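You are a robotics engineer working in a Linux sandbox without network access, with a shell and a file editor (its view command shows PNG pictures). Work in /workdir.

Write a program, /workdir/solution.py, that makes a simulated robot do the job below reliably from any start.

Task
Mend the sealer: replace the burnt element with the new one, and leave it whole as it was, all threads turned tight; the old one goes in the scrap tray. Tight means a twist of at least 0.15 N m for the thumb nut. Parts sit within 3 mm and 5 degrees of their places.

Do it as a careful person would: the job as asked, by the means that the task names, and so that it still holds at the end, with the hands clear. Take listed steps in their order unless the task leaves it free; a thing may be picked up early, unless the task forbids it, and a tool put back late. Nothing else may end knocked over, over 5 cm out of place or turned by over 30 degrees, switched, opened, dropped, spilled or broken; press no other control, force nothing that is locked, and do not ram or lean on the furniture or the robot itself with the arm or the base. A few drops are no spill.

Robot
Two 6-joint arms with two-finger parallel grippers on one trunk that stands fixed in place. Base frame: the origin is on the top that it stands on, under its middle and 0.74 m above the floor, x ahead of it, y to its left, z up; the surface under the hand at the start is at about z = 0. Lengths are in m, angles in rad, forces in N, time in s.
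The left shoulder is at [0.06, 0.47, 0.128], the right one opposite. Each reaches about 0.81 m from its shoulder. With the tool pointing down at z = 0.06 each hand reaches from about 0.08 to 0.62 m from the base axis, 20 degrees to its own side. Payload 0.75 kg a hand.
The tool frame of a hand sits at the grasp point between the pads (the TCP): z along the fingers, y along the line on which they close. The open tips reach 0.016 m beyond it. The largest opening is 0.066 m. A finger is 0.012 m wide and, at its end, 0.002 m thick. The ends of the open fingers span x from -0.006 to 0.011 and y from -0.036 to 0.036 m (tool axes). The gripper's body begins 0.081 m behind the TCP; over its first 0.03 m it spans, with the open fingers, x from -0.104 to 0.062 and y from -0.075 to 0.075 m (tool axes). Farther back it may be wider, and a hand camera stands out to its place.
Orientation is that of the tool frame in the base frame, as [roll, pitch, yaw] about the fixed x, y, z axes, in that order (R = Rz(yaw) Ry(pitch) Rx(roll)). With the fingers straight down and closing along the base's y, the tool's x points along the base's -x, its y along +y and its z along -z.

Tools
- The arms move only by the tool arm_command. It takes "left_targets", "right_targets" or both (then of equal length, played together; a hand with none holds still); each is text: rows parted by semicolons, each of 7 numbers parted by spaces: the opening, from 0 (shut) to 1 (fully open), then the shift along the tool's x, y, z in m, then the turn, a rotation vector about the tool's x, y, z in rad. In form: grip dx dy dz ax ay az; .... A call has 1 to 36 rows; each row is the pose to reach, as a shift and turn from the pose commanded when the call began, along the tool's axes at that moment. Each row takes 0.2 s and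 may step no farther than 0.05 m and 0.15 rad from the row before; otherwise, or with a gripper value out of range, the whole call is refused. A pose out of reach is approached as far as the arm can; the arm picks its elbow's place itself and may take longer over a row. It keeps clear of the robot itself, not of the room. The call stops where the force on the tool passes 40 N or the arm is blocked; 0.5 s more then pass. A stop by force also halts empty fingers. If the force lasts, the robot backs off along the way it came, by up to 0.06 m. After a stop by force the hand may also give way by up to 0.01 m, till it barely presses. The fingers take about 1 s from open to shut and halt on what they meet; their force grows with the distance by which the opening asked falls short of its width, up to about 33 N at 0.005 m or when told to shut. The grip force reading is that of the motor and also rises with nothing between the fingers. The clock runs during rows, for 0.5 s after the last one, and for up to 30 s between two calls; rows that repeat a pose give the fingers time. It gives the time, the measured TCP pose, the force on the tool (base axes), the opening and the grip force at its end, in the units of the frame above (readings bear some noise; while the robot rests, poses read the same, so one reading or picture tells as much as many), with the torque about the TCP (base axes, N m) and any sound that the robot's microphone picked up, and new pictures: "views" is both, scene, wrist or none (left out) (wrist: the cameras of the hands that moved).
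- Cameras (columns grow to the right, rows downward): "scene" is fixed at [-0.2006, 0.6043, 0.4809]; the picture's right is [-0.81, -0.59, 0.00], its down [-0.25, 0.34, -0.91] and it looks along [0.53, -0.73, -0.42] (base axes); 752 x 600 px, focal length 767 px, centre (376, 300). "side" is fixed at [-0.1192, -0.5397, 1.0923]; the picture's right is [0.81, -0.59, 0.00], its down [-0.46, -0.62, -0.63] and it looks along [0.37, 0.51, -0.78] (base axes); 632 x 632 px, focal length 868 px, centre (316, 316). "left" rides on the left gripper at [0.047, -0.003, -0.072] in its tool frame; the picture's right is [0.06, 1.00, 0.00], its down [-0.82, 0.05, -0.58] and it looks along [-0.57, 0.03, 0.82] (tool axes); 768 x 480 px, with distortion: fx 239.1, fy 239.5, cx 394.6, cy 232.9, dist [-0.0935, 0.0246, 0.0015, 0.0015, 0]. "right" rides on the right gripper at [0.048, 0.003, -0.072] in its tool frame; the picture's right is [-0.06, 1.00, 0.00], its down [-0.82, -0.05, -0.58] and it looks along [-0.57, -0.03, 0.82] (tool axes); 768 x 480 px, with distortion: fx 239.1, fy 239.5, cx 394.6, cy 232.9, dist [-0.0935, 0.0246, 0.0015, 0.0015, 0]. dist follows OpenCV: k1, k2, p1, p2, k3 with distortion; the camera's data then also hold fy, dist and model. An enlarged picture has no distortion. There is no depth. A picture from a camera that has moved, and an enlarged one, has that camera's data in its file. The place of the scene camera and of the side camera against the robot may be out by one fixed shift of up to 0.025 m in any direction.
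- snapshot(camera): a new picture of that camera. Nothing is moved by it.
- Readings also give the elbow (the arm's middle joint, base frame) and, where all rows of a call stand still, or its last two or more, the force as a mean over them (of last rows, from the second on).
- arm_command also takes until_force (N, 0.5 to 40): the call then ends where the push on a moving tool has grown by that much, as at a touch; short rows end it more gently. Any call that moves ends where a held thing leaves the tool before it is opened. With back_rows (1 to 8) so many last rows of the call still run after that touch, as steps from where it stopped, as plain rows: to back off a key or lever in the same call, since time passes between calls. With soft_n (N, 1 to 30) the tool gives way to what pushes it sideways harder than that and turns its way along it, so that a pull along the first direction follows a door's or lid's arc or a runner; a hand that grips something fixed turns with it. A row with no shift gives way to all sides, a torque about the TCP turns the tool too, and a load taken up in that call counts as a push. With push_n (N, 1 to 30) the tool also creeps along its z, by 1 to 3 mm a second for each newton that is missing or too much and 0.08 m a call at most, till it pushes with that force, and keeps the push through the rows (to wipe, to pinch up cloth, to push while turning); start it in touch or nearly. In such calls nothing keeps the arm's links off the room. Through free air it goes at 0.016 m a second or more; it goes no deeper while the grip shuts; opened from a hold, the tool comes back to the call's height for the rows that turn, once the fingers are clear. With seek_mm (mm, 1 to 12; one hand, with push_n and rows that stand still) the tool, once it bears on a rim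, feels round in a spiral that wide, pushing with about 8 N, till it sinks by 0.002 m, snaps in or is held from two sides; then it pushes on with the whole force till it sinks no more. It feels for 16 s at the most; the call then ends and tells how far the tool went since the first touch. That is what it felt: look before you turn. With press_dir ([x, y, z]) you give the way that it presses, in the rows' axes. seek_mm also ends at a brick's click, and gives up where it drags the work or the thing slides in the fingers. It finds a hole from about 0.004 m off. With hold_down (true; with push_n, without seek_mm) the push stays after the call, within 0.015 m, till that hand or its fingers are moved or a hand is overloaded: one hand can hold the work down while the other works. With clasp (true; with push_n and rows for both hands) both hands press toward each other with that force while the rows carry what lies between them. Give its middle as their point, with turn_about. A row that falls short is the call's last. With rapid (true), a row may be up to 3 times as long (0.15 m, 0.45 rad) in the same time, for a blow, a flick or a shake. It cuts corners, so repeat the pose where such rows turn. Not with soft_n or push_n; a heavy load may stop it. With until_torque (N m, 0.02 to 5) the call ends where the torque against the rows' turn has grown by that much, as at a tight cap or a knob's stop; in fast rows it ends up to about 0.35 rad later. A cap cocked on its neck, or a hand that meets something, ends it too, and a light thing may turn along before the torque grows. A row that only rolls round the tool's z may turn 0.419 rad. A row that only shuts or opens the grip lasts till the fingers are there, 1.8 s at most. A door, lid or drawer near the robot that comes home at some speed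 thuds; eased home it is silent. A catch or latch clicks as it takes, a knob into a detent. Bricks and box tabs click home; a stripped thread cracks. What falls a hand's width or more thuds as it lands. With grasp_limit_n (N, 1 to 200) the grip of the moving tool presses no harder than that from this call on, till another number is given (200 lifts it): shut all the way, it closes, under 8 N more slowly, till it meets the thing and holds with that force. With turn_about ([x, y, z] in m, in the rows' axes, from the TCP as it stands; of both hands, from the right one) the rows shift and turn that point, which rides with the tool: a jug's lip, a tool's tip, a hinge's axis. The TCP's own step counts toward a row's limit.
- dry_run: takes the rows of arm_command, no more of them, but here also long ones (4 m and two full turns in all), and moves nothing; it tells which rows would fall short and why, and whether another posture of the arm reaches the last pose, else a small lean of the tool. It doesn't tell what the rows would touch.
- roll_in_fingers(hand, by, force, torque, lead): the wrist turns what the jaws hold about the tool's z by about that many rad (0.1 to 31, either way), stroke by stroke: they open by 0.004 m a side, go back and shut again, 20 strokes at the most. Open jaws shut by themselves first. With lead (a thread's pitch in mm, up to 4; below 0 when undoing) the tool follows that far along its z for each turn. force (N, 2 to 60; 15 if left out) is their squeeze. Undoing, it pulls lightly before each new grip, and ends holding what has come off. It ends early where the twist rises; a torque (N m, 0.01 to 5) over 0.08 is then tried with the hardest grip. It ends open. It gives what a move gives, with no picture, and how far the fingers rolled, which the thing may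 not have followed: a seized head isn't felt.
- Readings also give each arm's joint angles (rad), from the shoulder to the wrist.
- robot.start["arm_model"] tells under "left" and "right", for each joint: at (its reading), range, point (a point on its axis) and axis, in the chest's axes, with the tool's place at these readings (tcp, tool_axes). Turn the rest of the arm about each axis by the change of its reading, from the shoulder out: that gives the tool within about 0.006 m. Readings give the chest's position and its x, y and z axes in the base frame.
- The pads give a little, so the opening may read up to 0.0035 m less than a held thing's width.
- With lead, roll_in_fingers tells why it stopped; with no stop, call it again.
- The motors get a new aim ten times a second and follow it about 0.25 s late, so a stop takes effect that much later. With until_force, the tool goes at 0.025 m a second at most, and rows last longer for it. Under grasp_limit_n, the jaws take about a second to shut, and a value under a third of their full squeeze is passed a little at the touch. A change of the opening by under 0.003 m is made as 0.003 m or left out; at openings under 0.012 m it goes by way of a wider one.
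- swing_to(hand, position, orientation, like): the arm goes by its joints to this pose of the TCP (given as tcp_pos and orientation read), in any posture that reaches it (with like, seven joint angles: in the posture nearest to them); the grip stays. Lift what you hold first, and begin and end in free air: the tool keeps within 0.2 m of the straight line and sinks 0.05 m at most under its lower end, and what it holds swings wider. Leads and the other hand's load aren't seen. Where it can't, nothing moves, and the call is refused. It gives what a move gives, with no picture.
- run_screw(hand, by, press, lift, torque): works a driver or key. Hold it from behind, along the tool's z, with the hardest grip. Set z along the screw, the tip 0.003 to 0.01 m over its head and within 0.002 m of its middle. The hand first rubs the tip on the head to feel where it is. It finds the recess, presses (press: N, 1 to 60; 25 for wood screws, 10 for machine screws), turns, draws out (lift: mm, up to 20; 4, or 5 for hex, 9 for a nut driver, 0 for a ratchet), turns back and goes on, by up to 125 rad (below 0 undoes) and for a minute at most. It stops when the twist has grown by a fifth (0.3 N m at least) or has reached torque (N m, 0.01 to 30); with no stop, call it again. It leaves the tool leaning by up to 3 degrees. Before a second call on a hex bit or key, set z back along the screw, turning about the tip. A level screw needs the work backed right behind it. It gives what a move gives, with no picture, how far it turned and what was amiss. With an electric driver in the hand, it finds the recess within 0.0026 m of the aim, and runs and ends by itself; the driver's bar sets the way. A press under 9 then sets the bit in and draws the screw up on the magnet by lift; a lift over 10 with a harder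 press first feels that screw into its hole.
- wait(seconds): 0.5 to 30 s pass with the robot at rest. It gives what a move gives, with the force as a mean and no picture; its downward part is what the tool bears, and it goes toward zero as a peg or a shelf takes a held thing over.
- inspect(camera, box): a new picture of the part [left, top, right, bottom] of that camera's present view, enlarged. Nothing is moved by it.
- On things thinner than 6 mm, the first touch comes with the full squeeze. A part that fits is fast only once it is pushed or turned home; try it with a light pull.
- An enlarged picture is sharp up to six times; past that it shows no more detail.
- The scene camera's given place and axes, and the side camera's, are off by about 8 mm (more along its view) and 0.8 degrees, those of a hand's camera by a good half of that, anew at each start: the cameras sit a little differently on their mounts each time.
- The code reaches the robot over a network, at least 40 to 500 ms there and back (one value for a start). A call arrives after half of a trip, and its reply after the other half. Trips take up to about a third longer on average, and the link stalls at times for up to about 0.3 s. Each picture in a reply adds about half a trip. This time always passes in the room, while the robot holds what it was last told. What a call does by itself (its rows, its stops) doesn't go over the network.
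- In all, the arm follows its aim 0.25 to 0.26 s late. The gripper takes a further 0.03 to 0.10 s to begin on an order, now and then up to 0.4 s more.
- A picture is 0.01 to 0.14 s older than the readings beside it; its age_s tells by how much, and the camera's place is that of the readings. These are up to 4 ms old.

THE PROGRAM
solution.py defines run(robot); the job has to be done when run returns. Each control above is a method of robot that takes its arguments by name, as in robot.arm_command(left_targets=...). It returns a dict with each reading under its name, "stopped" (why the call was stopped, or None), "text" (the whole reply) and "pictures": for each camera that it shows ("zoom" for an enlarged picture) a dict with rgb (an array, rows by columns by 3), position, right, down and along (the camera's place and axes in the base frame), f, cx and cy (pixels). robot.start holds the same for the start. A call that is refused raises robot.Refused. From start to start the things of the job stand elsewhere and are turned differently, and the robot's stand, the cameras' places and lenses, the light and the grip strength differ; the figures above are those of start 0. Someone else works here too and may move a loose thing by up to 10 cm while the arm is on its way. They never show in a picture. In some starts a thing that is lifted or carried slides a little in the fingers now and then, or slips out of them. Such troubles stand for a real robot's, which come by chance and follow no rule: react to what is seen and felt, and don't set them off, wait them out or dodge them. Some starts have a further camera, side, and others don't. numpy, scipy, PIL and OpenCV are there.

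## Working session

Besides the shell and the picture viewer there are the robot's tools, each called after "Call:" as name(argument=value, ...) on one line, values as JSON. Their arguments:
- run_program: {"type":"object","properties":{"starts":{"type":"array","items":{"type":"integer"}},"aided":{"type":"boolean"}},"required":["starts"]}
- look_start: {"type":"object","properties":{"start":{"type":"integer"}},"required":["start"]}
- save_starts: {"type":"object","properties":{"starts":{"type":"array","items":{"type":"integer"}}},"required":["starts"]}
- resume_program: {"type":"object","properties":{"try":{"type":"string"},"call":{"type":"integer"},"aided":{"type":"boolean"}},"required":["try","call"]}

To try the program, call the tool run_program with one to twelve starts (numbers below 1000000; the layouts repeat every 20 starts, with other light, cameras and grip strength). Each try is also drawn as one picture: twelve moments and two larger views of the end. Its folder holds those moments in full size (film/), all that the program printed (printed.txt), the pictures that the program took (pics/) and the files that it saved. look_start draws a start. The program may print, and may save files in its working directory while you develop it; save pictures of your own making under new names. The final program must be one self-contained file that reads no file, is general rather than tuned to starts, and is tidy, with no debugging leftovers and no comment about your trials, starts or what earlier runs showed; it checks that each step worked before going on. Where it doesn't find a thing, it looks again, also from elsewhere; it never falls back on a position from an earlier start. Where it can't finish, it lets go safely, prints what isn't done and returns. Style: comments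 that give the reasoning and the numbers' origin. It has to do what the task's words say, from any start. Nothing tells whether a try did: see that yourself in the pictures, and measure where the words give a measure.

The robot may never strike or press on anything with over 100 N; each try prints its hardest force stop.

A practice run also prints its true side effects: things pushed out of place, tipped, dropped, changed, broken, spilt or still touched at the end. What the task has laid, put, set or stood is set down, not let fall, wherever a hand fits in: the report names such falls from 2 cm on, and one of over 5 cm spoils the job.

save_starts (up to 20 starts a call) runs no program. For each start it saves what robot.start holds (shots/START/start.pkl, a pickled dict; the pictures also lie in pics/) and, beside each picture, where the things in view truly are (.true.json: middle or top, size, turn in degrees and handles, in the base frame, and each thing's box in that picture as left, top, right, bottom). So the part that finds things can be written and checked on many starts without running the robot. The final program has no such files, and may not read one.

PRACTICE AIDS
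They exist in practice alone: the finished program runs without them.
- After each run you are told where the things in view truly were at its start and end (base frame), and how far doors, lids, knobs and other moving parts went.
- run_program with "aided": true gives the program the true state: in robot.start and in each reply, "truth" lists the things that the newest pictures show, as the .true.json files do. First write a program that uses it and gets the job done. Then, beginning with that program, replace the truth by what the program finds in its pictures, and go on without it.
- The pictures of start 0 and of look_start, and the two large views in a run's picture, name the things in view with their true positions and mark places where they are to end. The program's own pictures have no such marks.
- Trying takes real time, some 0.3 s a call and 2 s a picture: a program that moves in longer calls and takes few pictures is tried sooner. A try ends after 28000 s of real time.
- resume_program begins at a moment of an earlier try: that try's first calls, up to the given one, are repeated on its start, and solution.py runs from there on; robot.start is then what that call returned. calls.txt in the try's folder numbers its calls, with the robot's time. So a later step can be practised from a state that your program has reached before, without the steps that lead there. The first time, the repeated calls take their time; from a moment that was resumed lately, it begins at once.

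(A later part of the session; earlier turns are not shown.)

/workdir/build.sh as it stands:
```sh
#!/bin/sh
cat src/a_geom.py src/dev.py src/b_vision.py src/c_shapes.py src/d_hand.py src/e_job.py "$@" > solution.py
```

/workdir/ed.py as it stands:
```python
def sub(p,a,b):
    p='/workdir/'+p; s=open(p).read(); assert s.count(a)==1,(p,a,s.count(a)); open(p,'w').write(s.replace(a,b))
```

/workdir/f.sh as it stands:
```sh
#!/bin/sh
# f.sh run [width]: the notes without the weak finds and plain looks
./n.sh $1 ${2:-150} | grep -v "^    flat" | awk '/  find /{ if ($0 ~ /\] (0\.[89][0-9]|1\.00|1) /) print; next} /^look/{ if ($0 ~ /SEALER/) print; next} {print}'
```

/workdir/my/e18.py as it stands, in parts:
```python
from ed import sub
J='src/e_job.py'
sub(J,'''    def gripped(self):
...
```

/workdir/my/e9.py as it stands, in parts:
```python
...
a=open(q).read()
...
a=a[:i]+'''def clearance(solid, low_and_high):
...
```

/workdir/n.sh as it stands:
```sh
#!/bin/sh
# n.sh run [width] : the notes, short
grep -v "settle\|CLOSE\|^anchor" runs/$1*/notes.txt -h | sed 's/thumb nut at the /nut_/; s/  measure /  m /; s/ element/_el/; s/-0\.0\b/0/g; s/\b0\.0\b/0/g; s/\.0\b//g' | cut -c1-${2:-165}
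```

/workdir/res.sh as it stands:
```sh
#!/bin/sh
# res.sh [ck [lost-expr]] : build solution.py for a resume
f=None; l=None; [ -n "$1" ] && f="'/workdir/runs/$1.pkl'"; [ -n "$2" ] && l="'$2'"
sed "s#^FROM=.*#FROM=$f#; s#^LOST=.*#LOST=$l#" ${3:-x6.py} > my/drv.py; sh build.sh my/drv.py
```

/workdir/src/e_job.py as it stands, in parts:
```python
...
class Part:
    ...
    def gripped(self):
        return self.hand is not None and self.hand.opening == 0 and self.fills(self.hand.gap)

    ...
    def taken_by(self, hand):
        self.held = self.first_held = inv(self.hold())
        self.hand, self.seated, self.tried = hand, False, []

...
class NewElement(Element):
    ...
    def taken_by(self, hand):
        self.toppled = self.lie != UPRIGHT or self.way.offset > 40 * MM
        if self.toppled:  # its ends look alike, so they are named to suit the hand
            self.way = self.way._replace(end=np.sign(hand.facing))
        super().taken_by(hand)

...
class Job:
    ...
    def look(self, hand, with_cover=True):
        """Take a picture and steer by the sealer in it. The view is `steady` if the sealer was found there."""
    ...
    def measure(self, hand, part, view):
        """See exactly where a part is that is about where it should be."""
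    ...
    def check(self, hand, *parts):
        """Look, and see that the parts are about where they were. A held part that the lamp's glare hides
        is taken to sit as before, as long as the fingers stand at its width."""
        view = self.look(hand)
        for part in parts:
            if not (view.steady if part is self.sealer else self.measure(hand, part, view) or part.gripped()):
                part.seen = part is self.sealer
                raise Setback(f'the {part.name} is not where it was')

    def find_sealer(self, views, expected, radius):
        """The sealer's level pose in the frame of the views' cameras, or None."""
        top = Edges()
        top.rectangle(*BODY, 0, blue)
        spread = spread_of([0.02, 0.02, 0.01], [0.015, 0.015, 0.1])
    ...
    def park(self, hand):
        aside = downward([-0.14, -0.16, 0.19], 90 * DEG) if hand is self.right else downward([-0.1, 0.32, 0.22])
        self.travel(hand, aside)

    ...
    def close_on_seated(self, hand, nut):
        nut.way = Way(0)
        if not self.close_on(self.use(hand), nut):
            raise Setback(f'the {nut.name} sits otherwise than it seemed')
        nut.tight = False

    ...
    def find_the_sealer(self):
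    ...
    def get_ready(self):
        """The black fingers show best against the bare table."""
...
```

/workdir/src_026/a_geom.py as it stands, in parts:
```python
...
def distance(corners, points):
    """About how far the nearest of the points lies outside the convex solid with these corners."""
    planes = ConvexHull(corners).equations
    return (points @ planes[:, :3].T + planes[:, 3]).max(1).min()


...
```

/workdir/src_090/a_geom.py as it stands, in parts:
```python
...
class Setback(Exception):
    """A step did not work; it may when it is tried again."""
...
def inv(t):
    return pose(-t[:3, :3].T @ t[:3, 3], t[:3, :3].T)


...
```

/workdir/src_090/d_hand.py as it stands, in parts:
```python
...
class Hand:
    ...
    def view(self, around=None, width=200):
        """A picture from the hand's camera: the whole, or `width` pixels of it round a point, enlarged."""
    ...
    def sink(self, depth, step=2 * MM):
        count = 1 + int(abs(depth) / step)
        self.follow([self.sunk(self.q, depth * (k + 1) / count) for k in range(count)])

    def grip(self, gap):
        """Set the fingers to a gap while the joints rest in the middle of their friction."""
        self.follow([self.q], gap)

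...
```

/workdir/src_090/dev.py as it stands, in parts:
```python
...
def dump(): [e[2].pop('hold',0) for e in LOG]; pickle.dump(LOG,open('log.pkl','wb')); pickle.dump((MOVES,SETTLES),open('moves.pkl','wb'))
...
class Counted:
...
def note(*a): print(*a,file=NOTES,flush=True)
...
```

```bash
cd /workdir && sed -n '/^class Fit/,/^def best_of/p' src/b_vision.py | grep -v "# DEV" | cut -c1-140; grep -n "def finger_hulls" -B8 -A12 src/c_shapes.py | cut -c1-150
```

```text
class Fit:
    """The pose of a shape that lays its edges on those in the pictures.

    shape(eye) gives the edges to be seen from a point in the shape's frame. The pose starts at
    `start` and is drawn toward `expected` as the covariance `spread` (shift and turn along the
    shape's own axes) says. The search narrows from `reach` pixels of a plain picture to two.
    Of the `visible` edge points, `count` lie on an edge in the end; `share` is their part."""

    def __init__(self, views, shape, expected, spread, reach=8, start=None):
        self.expected, self.prior = expected, spread
        self.pose = expected if start is None else start
        stiffness = np.linalg.inv(spread)
        reaches = [reach]
        while reaches[-1] > 1.5:
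            reaches.append(reaches[-1] * 0.65)
        for reach in reaches + reaches[-1:]:
            sightings = [self.sight(view, shape, reach) for view in views]
            for tolerance in (1.2, 0.8, 0.5, 0.35):
                slope, error, limit = self.errors(sightings, tolerance)
                # Errors along one edge go together, so a point counts as if good to 1.5 pixels only.
                weight = np.maximum(0, 1 - (error / limit) ** 2) ** 2 / (1.5 + 0.2 * reach) ** 2
                information = slope.T @ (slope * weight[:, None]) + stiffness
                pull = slope.T @ (weight * error) + stiffness @ six(inv(self.pose) @ expected)
                self.pose = self.pose @ small(np.linalg.solve(information, pull))
        self.spread = np.linalg.inv(information)
        self.count = int((abs(error) < limit).sum())
        self.visible = sum(s[-1] for s in sightings)
        self.share = self.count / max(1, self.visible)
        self.merit = self.count * self.share

    def sight(self, view, shape, reach):
        zoom = max(1.0, view.focal[0] / 239) if view.close else 1.0
        edges = shape(apply(inv(self.pose), view.camera[:3, 3]))
        if len(edges.points) == 0:
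            return view, edges.points, np.zeros((0, 2)), np.zeros((0, 2)), 1, zoom, 0
        reach = int(np.ceil(max(2, reach * zoom)))
        found, normal, in_sight, stepped = find_edges(view, edges, inv(view.camera) @ self.pose, reach)
        return view, edges.points[stepped], found[stepped], normal[stepped], reach, zoom, in_sight.sum()

    def errors(self, sightings, tolerance):
        slopes, errors, limits = [], [], []
        for view, points, found, normal, reach, zoom, _ in sightings:
            to_camera = inv(view.camera) @ self.pose
            placed = apply(to_camera, points)
            pixels = view.project(placed)
            shift = np.stack([((view.project(placed + 1e-6 * axis) - pixels) * normal).sum(1) / 1e-6
                              for axis in to_camera[:3, :3].T], 1)
            slopes.append(np.c_[shift, np.cross(points, shift)])
            errors.append(((found - pixels) * normal).sum(1))
            limits.append(np.full(len(points), max(1.2 * np.sqrt(zoom), reach * tolerance)))
        return np.concatenate(slopes), np.concatenate(errors), np.concatenate(limits)


def best_of(fits):
44-# The arm's links are 104 mm wide at the elbow; 6 mm a side are added for the error of the readings.
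45-# x runs from a link's joint to the next, y along the joint's axis.
46-UPPER_ARM = np.array([[x, y, z] for y in (-56, 56)
47-                      for x, z in ((-25, -25), (-25, 25), (295, -25), (335, -25), (315, 85))]) * MM
48-FOREARM = np.array([[x, side * y, z] for side in (-1, 1) for z in (-24, 24)
49-                    for x, y in ((-24, 58), (70, 58), (200, 28))]) * MM
50-
51-
52:def finger_hulls(gap):
53-    return [(hull + gap / 2 * Y) * [1, side, 1] for hull in FINGER_HULLS for side in (-1, 1)]
54-
55-
56-def finger_edges(gap):
57-    edges = Edges()
58-    for side in (-1, 1):
59-        mirror = np.array([1, side, 1])
60-        front, back, outer = TIP_CORNERS + gap / 2 * Y
61-        for a, b, outward in ((front, back, [0, -1, 0.3]),
62-                              (outer, outer + np.array([4.87, 11.43, -25]) * MM, [0.3, 1, 0.3]),
63-                              (back, back + np.array([-8.88, 2.49, -25]) * MM, [-0.3, -1, 0])):
64-            edges.line(a * mirror, b * mirror, outward * mirror, dark, 0.7 * MM)
```

```bash
cd /workdir && PYTHONPATH=. python - <<'EOF'
from ed import sub
p='src/e_job.py'
sub(p,'''        view = self.look(hand)
        for part in parts:
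            if not (view.steady if part is self.sealer else self.measure(hand, part, view) or part.gripped()):
                part.seen = part is self.sealer
                raise Setback(f'the {part.name} is not where it was')
''','''        view = self.look(hand)
        for part in parts:
            if not (view.steady if part is self.sealer else self.measure(hand, part, view) or part.gripped()):
                part.seen = part is self.sealer
                raise Setback(f'the {part.name} is not where it was')
            # Unless the picture is enlarged, a held nut's tilt of 2 degrees looks like 3 mm of distance.
            if part in self.nuts and part.hand and not part.toppled:
                note('  ZOOM')  # DEV
                self.measure(hand, part, hand.view(part.place, 140))
''')
EOF
grep CHECKPOINT runs/095_start1001/notes.txt | sed -n 9p; sed -i 's/^LAST=.*/LAST=11/' x6.py; ./res.sh 095_start1001/ck_9; sed -i 's/^LAST=.*/LAST=99/' x6.py
```

```text
CHECKPOINT 9 call 307
```

Call:
resume_program(try="095_start1001", call=307, aided=true)

```text
start 1001: the program ran to its end; ended at 1110 s after 250 calls; force stops 0; side effects: none; picture: runs/096_start1001/film.png
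truly, at the start (base frame, m): new element middle [0.436, -0.188, 0.021], turned -59.0 degrees; element cover middle [0.278, -0.065, 0.067], turned -90.0 degrees; thumb nut middle [0.263, 0.005, 0.07], turned -90.0 degrees; thumb nut middle [0.263, -0.135, 0.07], turned -90.0 degrees; burnt element middle [0.297, -0.065, 0.069], turned -90.0 degrees; scrap top [0.327, 0.175, 0.004], turned -90.0 degrees; spare sealer arm middle [0.297, -0.35, 0.25], turned to 125.0 degrees (shut 0.0, open 125.0); spare sealer middle [0.291, -0.09, 0.056], turned -90.0 degrees; scrap tray middle [0.327, 0.175, 0.013], turned -90.0 degrees; element rest middle [0.436, -0.188, 0.008], turned -59.0 degrees; leaflet middle [0.621, -0.058, 0.133], turned -86.0 degrees; bottle cap middle [0.237, 0.405, 0.011], turned 90.0 degrees; refill bottle middle [0.327, 0.465, 0.07], turned -168.0 degrees; refill bottle middle [0.412, 0.465, 0.07], turned -121.0 degrees
truly, at the end (base frame, m): new element middle [0.295, -0.066, 0.069], turned -89.0 degrees; element cover middle [0.278, -0.064, 0.067], turned -90.0 degrees; thumb nut middle [0.261, 0.005, 0.07], turned 11.0 degrees; thumb nut middle [0.262, -0.135, 0.07], turned 141.0 degrees; burnt element middle [0.329, 0.169, 0.009], turned 0.0 degrees; scrap top [0.327, 0.167, 0.004], turned -90.0 degrees; spare sealer middle [0.29, -0.09, 0.056], turned -90.0 degrees; element rest middle [0.436, -0.188, 0.008], turned -59.0 degrees; spare sealer arm middle [0.298, -0.35, 0.25], turned to 125.0 degrees (shut 0.0, open 125.0); bottle cap middle [0.237, 0.405, 0.011], turned 90.0 degrees; scrap tray middle [0.327, 0.167, 0.013], turned -90.0 degrees; refill bottle middle [0.327, 0.465, 0.07], turned -168.0 degrees; bottle cap middle [0.237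, 0.465, 0.011], turned 90.0 degrees; bottle cap middle [0.237, 0.525, 0.011], turned 90.0 degrees; refill bottle middle [0.412, 0.465, 0.07], turned -121.0 degrees; leaflet middle [0.621, -0.058, 0.133], turned -86.0 degrees
truly, parts that move: spare sealer arm turns from 0 (shut) to 125 (open) degrees: 125 at the start, 125 to 125 on the way, 125 at the end
DONE
```

```bash
cd /workdir && python final.py >/dev/null; ./f.sh 096_start1001 165 | grep "aim\|MOUNTED\|mounted\|^  gap\|ZOOM\|MISS\|held \[[-0-9. ]*[1-9]" | sed 's/moved \[[^]]*\]//; s/  m nut_[a-z]*//; s/yaw [-0-9]* //' | tr '\n' '@' | sed 's/@  ZOOM@/@  Z/g' | tr '@' '\n' | head -40
```

```text
  gap [23.1]
 1.00 66 [-162.7 -156.9 45.8][0.7 0.4 41.8]   held [0.6 0.1 -1.1][-0.1 0.4 4.5] TRUE [-165 -160] top 48 tilt 2
  Z 1.00 68 [-163.4 -157.5 47.5][0 1.9 46.8]   held [-0.3 0.2 0.6][-0.3 2.1 9.4] TRUE [-165 -160] top 48 tilt 2
 0.94 62 [-37.1 69.7 130.9][1.8 -1.6 79.4]   held [0.7 0.2 -1.2][0 0.2 4.3] TRUE [-38 68] top 131 tilt 0
  Z 0.88 60 [-37.3 68.8 132.3][0.7 -0.4 84.4]   held [-0.1 0.2 0.3][0 1.7 9.3] TRUE [-38 68] top 131 tilt 0
 1.00 66 [-35.2 71.3 95.5][1.2 -1.4 81.3]   held [0.8 0.1 -1.5][0 0.5 6.1] TRUE [-36 69] top 96 tilt 0
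  Z 0.96 65 [-35.5 70.2 97.3][0.2 -0.2 84.4]   held [-0.2 0.2 0.3][-0.1 2 9.3] TRUE [-36 69] top 96 tilt 0
 1.00 67 [-34.1 70.8 94.9][1 -1.3 81]   held [0.8 0.2 -1.4][-0.1 0.6 6.1] TRUE [-35 69] top 96 tilt 0
  Z 0.91 62 [-34.4 69.8 96.6][-0.1 -0.2 84.3]   held [-0.2 0.2 0.3][-0.1 2 9.4] TRUE [-35 69] top 96 tilt 0
 1.00 66 [-34.1 71.1 95.1][0.8 -1.5 80.6]   held [1 0.2 -1.7][-0.2 0.5 6.3] TRUE [-35 69] top 96 tilt 0
  Z 0.93 63 [-34.4 69.9 97][-0.1 -0.1 83.5]   held [-0.2 0.2 0.4][-0.1 2 9.3] TRUE [-35 69] top 96 tilt 0
 1.00 66 [-33.8 70.7 96.6][0.9 -1.5 79.5]   held [0.8 0.2 -1.5][0 0.6 6.7] TRUE [-35 69] top 98 tilt 0
  Z 0.91 62 [-34.1 69.7 98.4][-0.2 -0.3 82]   held [-0.2 0.2 0.4][-0.1 2.1 9.1] TRUE [-35 69] top 98 tilt 0
 0.97 65 [-33.7 71.1 95.5][0.9 -1.5 78.7]   held [0.9 0.2 -1.6][-0.1 0.5 5.5] TRUE [-35 70] top 97 tilt 0
  Z 0.93 62 [-34 69.9 97.5][-0.1 -0.3 82.3]   held [-0.2 0.2 0.4][-0.1 2 9.1] TRUE [-35 69] top 97 tilt 0
 0.98 65 [-33.8 71 95.1][0.9 -1.6 78.7]   held [0.9 0.2 -1.6][-0.2 0.5 5.7] TRUE [-35 70] top 96 tilt 0
  Z 0.94 64 [-34.1 69.9 97][-0.2 -0.3 82.2]   held [-0.2 0.2 0.4][-0.2 2 9.1] TRUE [-35 70] top 97 tilt 0
  aim [0 -0.4 0.1][-0.6 0.5 82.2] hover [7]
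 1.00 66 [-34 70.5 84.5][0.7 -0.6 79.5]   held [0.4 0.1 -0.9][-0.1 0.3 6.4] TRUE [-33.3 70.5] top 85 tilt 0
  Z 1.00 68 [-34.3 69.9 85.8][0 0 81.9]   held [-0.3 0.2 0.4][-0.2 1.1 8.9] TRUE [-33.3 70.5] top 85 tilt 0
  mounted [0.3] [-2.4 -5.   5.7]
  gap [23.1]
 0.92 61 [-118.2 -143.1 47.7][-1.2 0.7 149] ASKEW  held [1.5 0.4 1.8][0.2 0.3 -2] TRUE [-118 -143] top 47 tilt 0
  Z 0.88 61 [-118.7 -143.3 47.5][-0.8 0.5 144.9] ASKEW  held [1.8 0.9 1.5][0.1 0 -6] TRUE [-118 -143] top 47 tilt 0
 0.94 62 [-32.9 -68.7 132.7][-0.3 0.2 71.2] ASKEW  held [1.8 0.6 1.3][-0.2 0.4 -3.7] TRUE [-32 -68] top 131 tilt 1
  Z 0.96 66 [-33.1 -68.6 132.8][0 0 68.9] ASKEW  held [1.9 0.9 1.4][-0.1 0.1 -6] TRUE [-32 -68] top 131 tilt 1
 1.00 66 [-33.9 -70.3 97.2][0.4 -0.4 71.1] ASKEW  held [1.9 0.6 1.2][0.1 0.4 -3.8] TRUE [-34 -70] top 96 tilt 1
  Z 0.93 64 [-34.2 -70.1 97.4][0.5 -0.7 68.9] ASKEW  held [1.9 0.9 1.4][0 0.1 -6] TRUE [-34 -70] top 96 tilt 1
 1.00 66 [-34 -69.7 97.7][0.5 -0.4 70.7] ASKEW  held [1.9 0.7 1.2][0 0.4 -4] TRUE [-34 -69] top 97 tilt 2
  Z 0.93 64 [-34.2 -69.7 98][0.7 -0.5 68.7] ASKEW  held [1.9 0.9 1.5][0.1 0.2 -6.1] TRUE [-34 -69] top 97 tilt 2
 1.00 66 [-33.9 -70 95.5][0.5 0.2 67.5] ASKEW  held [1.9 0.6 1.1][0.2 0.5 -4.2] TRUE [-34 -70] top 95 tilt 1
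  Z 0.94 65 [-34.1 -70 95.9][0.4 -0.2 65.7] ASKEW  held [1.9 0.9 1.5][-0.1 0.2 -6] TRUE [-34 -70] top 95 tilt 1
  aim [-0.2 -0.3 0.1][0 0.7 65.7] hover [5.9]
 1.00 66 [-34 -70.8 86.3][-0.3 1.2 68] ASKEW  held [1.9 0.6 1.1][0 0.4 -3.7] TRUE [-34 -70] top 85 tilt 0
  Z 1.00 69 [-34.3 -70.6 86.4][-0.2 0.5 65.4] ASKEW  held [2 1 1.2][-0.3 -0.2 -6.3] TRUE [-34 -70] top 85 tilt 0
  mounted [0.9] [-3.3 -6.   7.8]
```

```bash
cd /workdir && cat > x20.py <<'EOF'
FROM=None
LOST=None
def run(robot):
    robot=Counted(robot); job=Job(robot); hand=job.right
    job.find_the_sealer(); job.get_ready()
    for nut in job.nuts:
        job.close_on_seated(hand,nut)
        nut.taken_by(hand)
        for k in range(2):
            view=job.look(hand); job.look(hand)
            job.measure(hand,nut,view); a=inv(nut.seat)@nut.pose
            z=hand.view(nut.place,140); job.measure(hand,nut,z); b=inv(nut.seat)@nut.pose
            if k: note('CAL',nut.name[-5:],'plain',mm(a[:3,3]),dg(a[:2,2]),'zoom',mm(b[:3,3]),dg(b[:2,2]),'gap',mm(hand.gap))
        nut.hand=None; nut.lying=nut.seat; nut.seated=True
        hand.grip(nut.opening); hand.sink(-0.02,0.004); nut.tight=True
    job.park(hand)
    dump()
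EOF
./res.sh "" "" x20.py
```

```text
(no output)
```

Call:
run_program(starts=[1001,1023,1045,1110,1209,1234])

```text
start 1001: the program ran to its end; ended at 72 s after 46 calls; force stops 0; side effects: none; picture: runs/097_start1001/film.png
truly, at the start (base frame, m): new element middle [0.436, -0.188, 0.021], turned -59.0 degrees; element cover middle [0.278, -0.065, 0.067], turned -90.0 degrees; thumb nut middle [0.263, 0.005, 0.07], turned -90.0 degrees; thumb nut middle [0.263, -0.135, 0.07], turned -90.0 degrees; burnt element middle [0.297, -0.065, 0.069], turned -90.0 degrees; scrap top [0.327, 0.175, 0.004], turned -90.0 degrees; spare sealer arm middle [0.297, -0.35, 0.25], turned to 125.0 degrees (shut 0.0, open 125.0); spare sealer middle [0.291, -0.09, 0.056], turned -90.0 degrees; scrap tray middle [0.327, 0.175, 0.013], turned -90.0 degrees; element rest middle [0.436, -0.188, 0.008], turned -59.0 degrees; leaflet middle [0.621, -0.058, 0.133], turned -86.0 degrees; bottle cap middle [0.237, 0.405, 0.011], turned 90.0 degrees; refill bottle middle [0.327, 0.465, 0.07], turned -168.0 degrees; refill bottle middle [0.412, 0.465, 0.07], turned -121.0 degrees
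truly, at the end (base frame, m): new element middle [0.436, -0.188, 0.021], turned -59.0 degrees; element cover middle [0.278, -0.065, 0.067], turned -90.0 degrees; thumb nut middle [0.263, 0.005, 0.07], turned -86.0 degrees; thumb nut middle [0.263, -0.135, 0.07], turned -89.0 degrees; burnt element middle [0.297, -0.065, 0.069], turned -90.0 degrees; scrap top [0.327, 0.175, 0.004], turned -90.0 degrees; spare sealer arm middle [0.297, -0.35, 0.25], turned to 125.0 degrees (shut 0.0, open 125.0); spare sealer middle [0.291, -0.09, 0.056], turned -90.0 degrees; bottle cap middle [0.237, 0.405, 0.011], turned 90.0 degrees; scrap tray middle [0.327, 0.175, 0.013], turned -90.0 degrees; bottle cap middle [0.237, 0.465, 0.011], turned 90.0 degrees; refill bottle middle [0.327, 0.465, 0.07], turned -168.0 degrees; element rest middle [0.436, -0.188, 0.008], turned -59.0 degrees; bottle cap middle [0.237, 0.525, 0.011], turned 90.0 degrees; refill bottle middle [0.412, 0.465, 0.07], turned -121.0 degrees; refill bottle middle [0.327, 0.55, 0.07], turned 98.0 degrees
truly, parts that move: spare sealer arm turns from 0 (shut) to 125 (open) degrees: 125 at the start, 125 to 125 on the way, 125 at the end

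start 1023: the program ran to its end; ended at 66 s after 52 calls; force stops 0; side effects: none; picture: runs/097_start1023/film.png
truly, at the start (base frame, m): new element middle [0.408, -0.015, 0.021], turned -95.0 degrees; element cover middle [0.278, -0.065, 0.067], turned -90.0 degrees; thumb nut middle [0.263, 0.005, 0.07], turned -90.0 degrees; thumb nut middle [0.263, -0.135, 0.07], turned -90.0 degrees; burnt element middle [0.297, -0.065, 0.069], turned -90.0 degrees; scrap top [0.327, 0.175, 0.004], turned -90.0 degrees; spare sealer arm middle [0.297, -0.35, 0.25], turned to 125.0 degrees (shut 0.0, open 125.0); spare sealer middle [0.291, -0.09, 0.056], turned -90.0 degrees; scrap tray middle [0.327, 0.175, 0.013], turned -90.0 degrees; element rest middle [0.408, -0.015, 0.008], turned -95.0 degrees; leaflet middle [0.587, -0.172, 0.133], turned -89.0 degrees; bottle cap middle [0.237, 0.405, 0.011], turned 90.0 degrees; refill bottle middle [0.327, 0.465, 0.07], turned -168.0 degrees; refill bottle middle [0.412, 0.465, 0.07], turned -121.0 degrees; bottle cap middle [0.237, 0.465, 0.011], turned 90.0 degrees
truly, at the end (base frame, m): new element middle [0.408, -0.015, 0.021], turned -95.0 degrees; element cover middle [0.278, -0.065, 0.067], turned -90.0 degrees; thumb nut middle [0.263, 0.005, 0.07], turned -90.0 degrees; thumb nut middle [0.263, -0.135, 0.07], turned -90.0 degrees; burnt element middle [0.297, -0.065, 0.069], turned -90.0 degrees; scrap top [0.327, 0.175, 0.004], turned -90.0 degrees; spare sealer arm middle [0.297, -0.35, 0.25], turned to 125.0 degrees (shut 0.0, open 125.0); spare sealer middle [0.291, -0.09, 0.056], turned -90.0 degrees; bottle cap middle [0.237, 0.405, 0.011], turned 90.0 degrees; scrap tray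 middle [0.327, 0.175, 0.013], turned -90.0 degrees; refill bottle middle [0.327, 0.465, 0.07], turned -168.0 degrees; bottle cap middle [0.237, 0.465, 0.011], turned 90.0 degrees; refill bottle middle [0.412, 0.465, 0.07], turned -121.0 degrees; bottle cap middle [0.237, 0.525, 0.011], turned 90.0 degrees; refill bottle middle [0.327, 0.55, 0.07], turned 98.0 degrees; element rest middle [0.408, -0.015, 0.008], turned -95.0 degrees
truly, parts that move: spare sealer arm turns from 0 (shut) to 125 (open) degrees: 125 at the start, 125 to 125 on the way, 125 at the end

start 1045: the program ran to its end; ended at 52 s after 47 calls; force stops 0; side effects: none; picture: runs/097_start1045/film.png
truly, at the start (base frame, m): new element middle [0.466, -0.035, 0.021], turned -93.0 degrees; element cover middle [0.278, -0.065, 0.067], turned -90.0 degrees; thumb nut middle [0.263, 0.005, 0.07], turned -90.0 degrees; thumb nut middle [0.263, -0.135, 0.07], turned -90.0 degrees; burnt element middle [0.297, -0.065, 0.069], turned -90.0 degrees; scrap top [0.327, 0.175, 0.004], turned -90.0 degrees; spare sealer arm middle [0.297, -0.35, 0.25], turned to 125.0 degrees (shut 0.0, open 125.0); spare sealer middle [0.291, -0.09, 0.056], turned -90.0 degrees; scrap tray middle [0.327, 0.175, 0.013], turned -90.0 degrees; element rest middle [0.466, -0.035, 0.008], turned -93.0 degrees; leaflet middle [0.617, -0.201, 0.133], turned -89.0 degrees; bottle cap middle [0.237, 0.405, 0.011], turned 90.0 degrees; refill bottle middle [0.327, 0.465, 0.07], turned -168.0 degrees; refill bottle middle [0.412, 0.465, 0.07], turned -121.0 degrees; bottle cap middle [0.237, 0.465, 0.011], turned 90.0 degrees
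truly, at the end (base frame, m): new element middle [0.466, -0.035, 0.021], turned -93.0 degrees; element cover middle [0.278, -0.065, 0.067], turned -90.0 degrees; thumb nut middle [0.263, 0.005, 0.07], turned -90.0 degrees; thumb nut middle [0.263, -0.135, 0.07], turned -90.0 degrees; burnt element middle [0.297, -0.065, 0.069], turned -90.0 degrees; scrap top [0.327, 0.175, 0.004], turned -90.0 degrees; spare sealer arm middle [0.297, -0.35, 0.25], turned to 125.0 degrees (shut 0.0, open 125.0); spare sealer middle [0.291, -0.09, 0.056], turned -90.0 degrees; bottle cap middle [0.237, 0.405, 0.011], turned 90.0 degrees; scrap tray middle [0.327, 0.175, 0.013], turned -90.0 degrees; refill bottle middle [0.327, 0.465, 0.07], turned -168.0 degrees; bottle cap middle [0.237, 0.465, 0.011], turned 90.0 degrees; refill bottle middle [0.412, 0.465, 0.07], turned -121.0 degrees; bottle cap middle [0.237, 0.525, 0.011], turned 90.0 degrees; refill bottle middle [0.327, 0.55, 0.07], turned 98.0 degrees; bottle cap middle [0.237, 0.585, 0.011], turned 90.0 degrees
truly, parts that move: spare sealer arm turns from 0 (shut) to 125 (open) degrees: 125 at the start, 125 to 125 on the way, 125 at the end

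start 1110: the program ran to its end; ended at 59 s after 46 calls; force stops 0; side effects: none; picture: runs/097_start1110/film.png
truly, at the start (base frame, m): new element middle [0.423, -0.024, 0.021], turned -77.0 degrees; element cover middle [0.278, -0.065, 0.067], turned -90.0 degrees; thumb nut middle [0.263, 0.005, 0.07], turned -90.0 degrees; thumb nut middle [0.263, -0.135, 0.07], turned -90.0 degrees; burnt element middle [0.297, -0.065, 0.069], turned -90.0 degrees; scrap top [0.327, 0.175, 0.004], turned -90.0 degrees; spare sealer middle [0.291, -0.09, 0.056], turned -90.0 degrees; spare sealer arm middle [0.297, -0.35, 0.25], turned to 125.0 degrees (shut 0.0, open 125.0); scrap tray middle [0.327, 0.175, 0.013], turned -90.0 degrees; element rest middle [0.423, -0.024, 0.008], turned -77.0 degrees; leaflet middle [0.577, -0.009, 0.133], turned -90.0 degrees; bottle cap middle [0.237, 0.405, 0.011], turned 90.0 degrees; refill bottle middle [0.327, 0.465, 0.07], turned -168.0 degrees; refill bottle middle [0.412, 0.465, 0.07], turned -121.0 degrees; bottle cap middle [0.237, 0.465, 0.011], turned 90.0 degrees
truly, at the end (base frame, m): new element middle [0.423, -0.024, 0.021], turned -77.0 degrees; element cover middle [0.278, -0.065, 0.067], turned -90.0 degrees; thumb nut middle [0.263, 0.005, 0.07], turned -86.0 degrees; thumb nut middle [0.263, -0.135, 0.07], turned -91.0 degrees; burnt element middle [0.297, -0.065, 0.069], turned -90.0 degrees; scrap top [0.327, 0.175, 0.004], turned -90.0 degrees; spare sealer arm middle [0.297, -0.35, 0.25], turned to 125.0 degrees (shut 0.0, open 125.0); spare sealer middle [0.291, -0.09, 0.056], turned -90.0 degrees; bottle cap middle [0.237, 0.405, 0.011], turned 90.0 degrees; scrap tray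 middle [0.327, 0.175, 0.013], turned -90.0 degrees; refill bottle middle [0.327, 0.465, 0.07], turned -168.0 degrees; bottle cap middle [0.237, 0.465, 0.011], turned 90.0 degrees; refill bottle middle [0.412, 0.465, 0.07], turned -121.0 degrees; bottle cap middle [0.237, 0.525, 0.011], turned 90.0 degrees; refill bottle middle [0.327, 0.55, 0.07], turned 98.0 degrees; element rest middle [0.423, -0.024, 0.008], turned -77.0 degrees
truly, parts that move: spare sealer arm turns from 0 (shut) to 125 (open) degrees: 125 at the start, 125 to 125 on the way, 125 at the end

start 1209: the program crashed; ended at 18 s after 10 calls; force stops 0; side effects: none; picture: runs/097_start1209/film.png
truly, at the start (base frame, m): new element middle [0.372, -0.149, 0.021], turned -84.0 degrees; element cover middle [0.228, -0.065, 0.067], turned -90.0 degrees; thumb nut middle [0.213, 0.005, 0.07], turned -90.0 degrees; thumb nut middle [0.213, -0.135, 0.07], turned -90.0 degrees; burnt element middle [0.247, -0.065, 0.069], turned -90.0 degrees; scrap top [0.277, 0.175, 0.004], turned -90.0 degrees; spare sealer arm middle [0.247, -0.35, 0.25], turned to 125.0 degrees (shut 0.0, open 125.0); spare sealer middle [0.241, -0.09, 0.056], turned -90.0 degrees; element rest middle [0.372, -0.149, 0.008], turned -84.0 degrees; scrap tray middle [0.277, 0.175, 0.013], turned -90.0 degrees; leaflet middle [0.531, -0.06, 0.133], turned -94.0 degrees; refill bottle middle [0.362, 0.465, 0.07], turned -121.0 degrees; refill bottle middle [0.277, 0.465, 0.07], turned -168.0 degrees
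truly, at the end (base frame, m): new element middle [0.372, -0.149, 0.021], turned -84.0 degrees; element cover middle [0.228, -0.065, 0.067], turned -90.0 degrees; thumb nut middle [0.213, 0.005, 0.07], turned -90.0 degrees; thumb nut middle [0.213, -0.135, 0.07], turned -90.0 degrees; burnt element middle [0.247, -0.065, 0.069], turned -90.0 degrees; scrap top [0.277, 0.175, 0.004], turned -90.0 degrees; spare sealer middle [0.241, -0.09, 0.056], turned -90.0 degrees; scrap tray middle [0.277, 0.175, 0.013], turned -90.0 degrees; spare sealer arm middle [0.247, -0.35, 0.25], turned to 125.0 degrees (shut 0.0, open 125.0); bottle cap middle [0.187, 0.405, 0.011], turned 90.0 degrees; element rest middle [0.372, -0.149, 0.008], turned -84.0 degrees; bottle cap middle [0.187, 0.465, 0.011], turned 90.0 degrees; refill bottle middle [0.277, 0.465, 0.07], turned -168.0 degrees; bottle cap middle [0.187, 0.525, 0.011], turned 90.0 degrees; refill bottle middle [0.362, 0.465, 0.07], turned -121.0 degrees; refill bottle middle [0.277, 0.55, 0.07], turned 98.0 degrees
truly, parts that move: spare sealer arm turns from 0 (shut) to 125 (open) degrees: 125 at the start, 125 to 125 on the way, 125 at the end
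Traceback (most recent call last):
  File "solution.py", line 2216, in run
    job.find_the_sealer(); job.get_ready()
                           ~~~~~~~~~~~~~^^
  File "solution.py", line 2117, in get_ready
    raise Setback(f'the {hand.side} camera does not show its fingertips')
<run_path>.Setback: the right camera does not show its fingertips

start 1234: the program ran to its end; ended at 69 s after 44 calls; force stops 0; side effects: none; picture: runs/097_start1234/film.png
truly, at the start (base frame, m): new element middle [0.387, -0.095, 0.021], turned -96.0 degrees; element cover middle [0.278, -0.015, 0.067], turned -90.0 degrees; thumb nut middle [0.263, 0.055, 0.07], turned -90.0 degrees; thumb nut middle [0.263, -0.085, 0.07], turned -90.0 degrees; burnt element middle [0.297, -0.015, 0.069], turned -90.0 degrees; scrap top [0.327, 0.225, 0.004], turned -90.0 degrees; spare sealer arm middle [0.297, -0.3, 0.25], turned to 125.0 degrees (shut 0.0, open 125.0); spare sealer middle [0.291, -0.04, 0.056], turned -90.0 degrees; element rest middle [0.387, -0.095, 0.008], turned -96.0 degrees; scrap tray middle [0.327, 0.225, 0.013], turned -90.0 degrees; leaflet middle [0.602, -0.028, 0.133], turned -99.0 degrees; bottle cap middle [0.237, 0.455, 0.011], turned 90.0 degrees; refill bottle middle [0.327, 0.515, 0.07], turned -168.0 degrees; refill bottle middle [0.412, 0.515, 0.07], turned -121.0 degrees; bottle cap middle [0.237, 0.515, 0.011], turned 90.0 degrees
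truly, at the end (base frame, m): new element middle [0.387, -0.095, 0.021], turned -96.0 degrees; element cover middle [0.278, -0.015, 0.067], turned -90.0 degrees; thumb nut middle [0.263, 0.055, 0.07], turned -90.0 degrees; thumb nut middle [0.263, -0.085, 0.07], turned -90.0 degrees; burnt element middle [0.297, -0.015, 0.069], turned -90.0 degrees; scrap top [0.327, 0.225, 0.004], turned -90.0 degrees; spare sealer arm middle [0.297, -0.3, 0.25], turned to 125.0 degrees (shut 0.0, open 125.0); spare sealer middle [0.291, -0.04, 0.056], turned -90.0 degrees; scrap tray middle [0.327, 0.225, 0.013], turned -90.0 degrees; bottle cap middle [0.237, 0.455, 0.011], turned 90.0 degrees; element rest middle [0.387, -0.095, 0.008], turned -96.0 degrees; bottle cap middle [0.237, 0.515, 0.011], turned 90.0 degrees; refill bottle middle [0.327, 0.515, 0.07], turned -168.0 degrees; bottle cap middle [0.237, 0.575, 0.011], turned 90.0 degrees; refill bottle middle [0.412, 0.515, 0.07], turned -121.0 degrees; refill bottle middle [0.327, 0.6, 0.07], turned 98.0 degrees
truly, parts that move: spare sealer arm turns from 0 (shut) to 125 (open) degrees: 125 at the start, 125 to 125 on the way, 125 at the end
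```

```bash
cd /workdir && python final.py >/dev/null; grep -h CAL runs/097_start*/notes.txt
```

```text
CAL hinge plain [0.3 0.0 0.1] [0.4 -0.0] zoom [0.0 -0.3 1.0] [0.3 0.3] gap [23.8]
CAL front plain [0.2 -0.2 0.2] [0.0 0.2] zoom [-0.1 -0.5 1.1] [0.1 0.3] gap [23.4]
CAL hinge plain [-0.1 0.1 0.2] [-0.1 -0.1] zoom [-0.2 -0.3 1.2] [0.1 0.2] gap [23.8]
CAL front plain [-0.3 0.3 -0.5] [-0.3 -0.4] zoom [-0.3 -0.3 1.0] [-0.1 0.5] gap [24.2]
CAL hinge plain [-0.1 -0.0 0.3] [-0.3 0.1] zoom [-0.1 -0.4 1.2] [0.1 0.4] gap [23.7]
CAL front plain [-0.1 -0.2 0.1] [-0.2 0.1] zoom [-0.2 -0.5 0.8] [-0.0 0.3] gap [23.7]
CAL hinge plain [-0.1 0.1 0.0] [0.1 -0.4] zoom [-0.1 -0.3 1.1] [0.2 0.3] gap [24.0]
CAL front plain [-0.1 -0.1 0.2] [-0.1 -0.1] zoom [-0.3 -0.4 1.0] [-0.0 0.2] gap [23.7]
CAL hinge plain [0.2 -0.3 0.6] [-0.1 0.3] zoom [0.1 -0.4 1.0] [0.4 0.3] gap [23.8]
CAL front plain [0.0 0.1 0.1] [-0.3 -0.8] zoom [-0.2 -0.3 1.3] [0.3 0.2] gap [24.1]
```

```bash
cd /workdir && ls && wc -l src/*.py solution.py && cat runs/097_start1209/notes.txt | head -40; ls runs/097_start1209 runs/097_start1209/pics | head -60
```

```text
base.py
build.sh
crop.py
dry.py
ed.py
f.sh
final.py
kin.py
lab.py
last.py
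last.sh
lib0.py
mod0.py
mont.py
my
n.sh
notes.txt
pics
plot.py
probe.py
res.sh
runs
shots
show.sh
solution.py
solution_066.py
solution_070.py
solution_072.py
solution_090.py
solution_095.py
src
src_017
src_026
src_033
src_039
src_043
src_044pre
src_065
src_066
src_070
src_072
src_083
src_090
src_old
start0
t1.py
t10.py
t11.py
t12.py
t13.py
t14.py
t15.py
t16.py
t17.py
t18.py
t19.py
t2.py
t20.py
t21.py
t22.py
t23.py
t24.py
t25.py
t26.py
t27.py
t28.py
t3.py
t30.py
t31.py
t32.py
t4.py
t40.py
t41.py
t42.py
t43.py
t44.py
t45.py
t46.py
t47.py
t48.py
t49.py
t5.py
t50.py
t51.py
t52.py
t53.py
t54.py
t55.py
t56.py
t6.py
t7.py
t8.py
t9.py
vis.py
x0.py
x1.py
x10.py
x11.py
x12.py
x13.py
x14.py
x15.py
x16.py
x17.py
x18.py
x19.py
x2.py
x20.py
x3.py
x4.py
x5.py
x6.py
x7.py
x8.py
x9.py
     9 src/0_head.py
   132 src/a_geom.py
   283 src/b_vision.py
   184 src/c_shapes.py
   391 src/d_hand.py
    99 src/dev.py
  1122 src/e_job.py
    22 src/f_run.py
  2074 solution.py
  4316 total
sealer 0.95 418 [241.2 -86.6 -4.2][-0.2 0.2 -0.2]
anchor [-0.5 -0.3 3.6][-0.3 0.2 0.1] time: 2.1|left_tcp_pos: [0.3432, 0.0902, 0.2329]|left_orientation: [3.126, -0.011, 3.14]|left_wrist_force: [-4.8, 5.8, -1.9]|left_ft_torque: [-0.18, -0.1, 0.0]|left_finger_gap: 0.066|left_grip_force: 
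fingers left [-2.5 -4.8 -4.3][0.3 -0.1 0.1] 1.00
anchor [0.1 0.1 -0.3][0.0 0.0 0.0] time: 7.5|left_tcp_pos: [0.1025, 0.1646, 0.2005]|left_orientation: [3.134, 0.002, 3.136]|left_wrist_force: [1.8, -9.0, 3.1]|left_ft_torque: [0.26, 0.01, -0.04]|left_finger_gap: 0.066|left_grip_force: 
fingers right [9.0 -3.0 -16.3][-0.0 -0.3 -0.5] 0.64
fingers right [8.7 -3.4 -15.4][0.1 -0.3 -0.6] 0.64
fingers right [7.4 -5.2 -11.4][0.5 -0.1 -1.2] 0.61
runs/097_start1209:
calls.txt
film
film.png
notes.txt
pics
printed.txt
solution.py

runs/097_start1209/pics:
000_left.json
000_left.png
000_right.json
000_right.png
000_scene.json
000_scene.png
000_side.json
000_side.png
004_zoom.json
004_zoom.png
007_zoom.json
007_zoom.png
010_zoom.json
010_zoom.png
013_zoom.json
013_zoom.png
```

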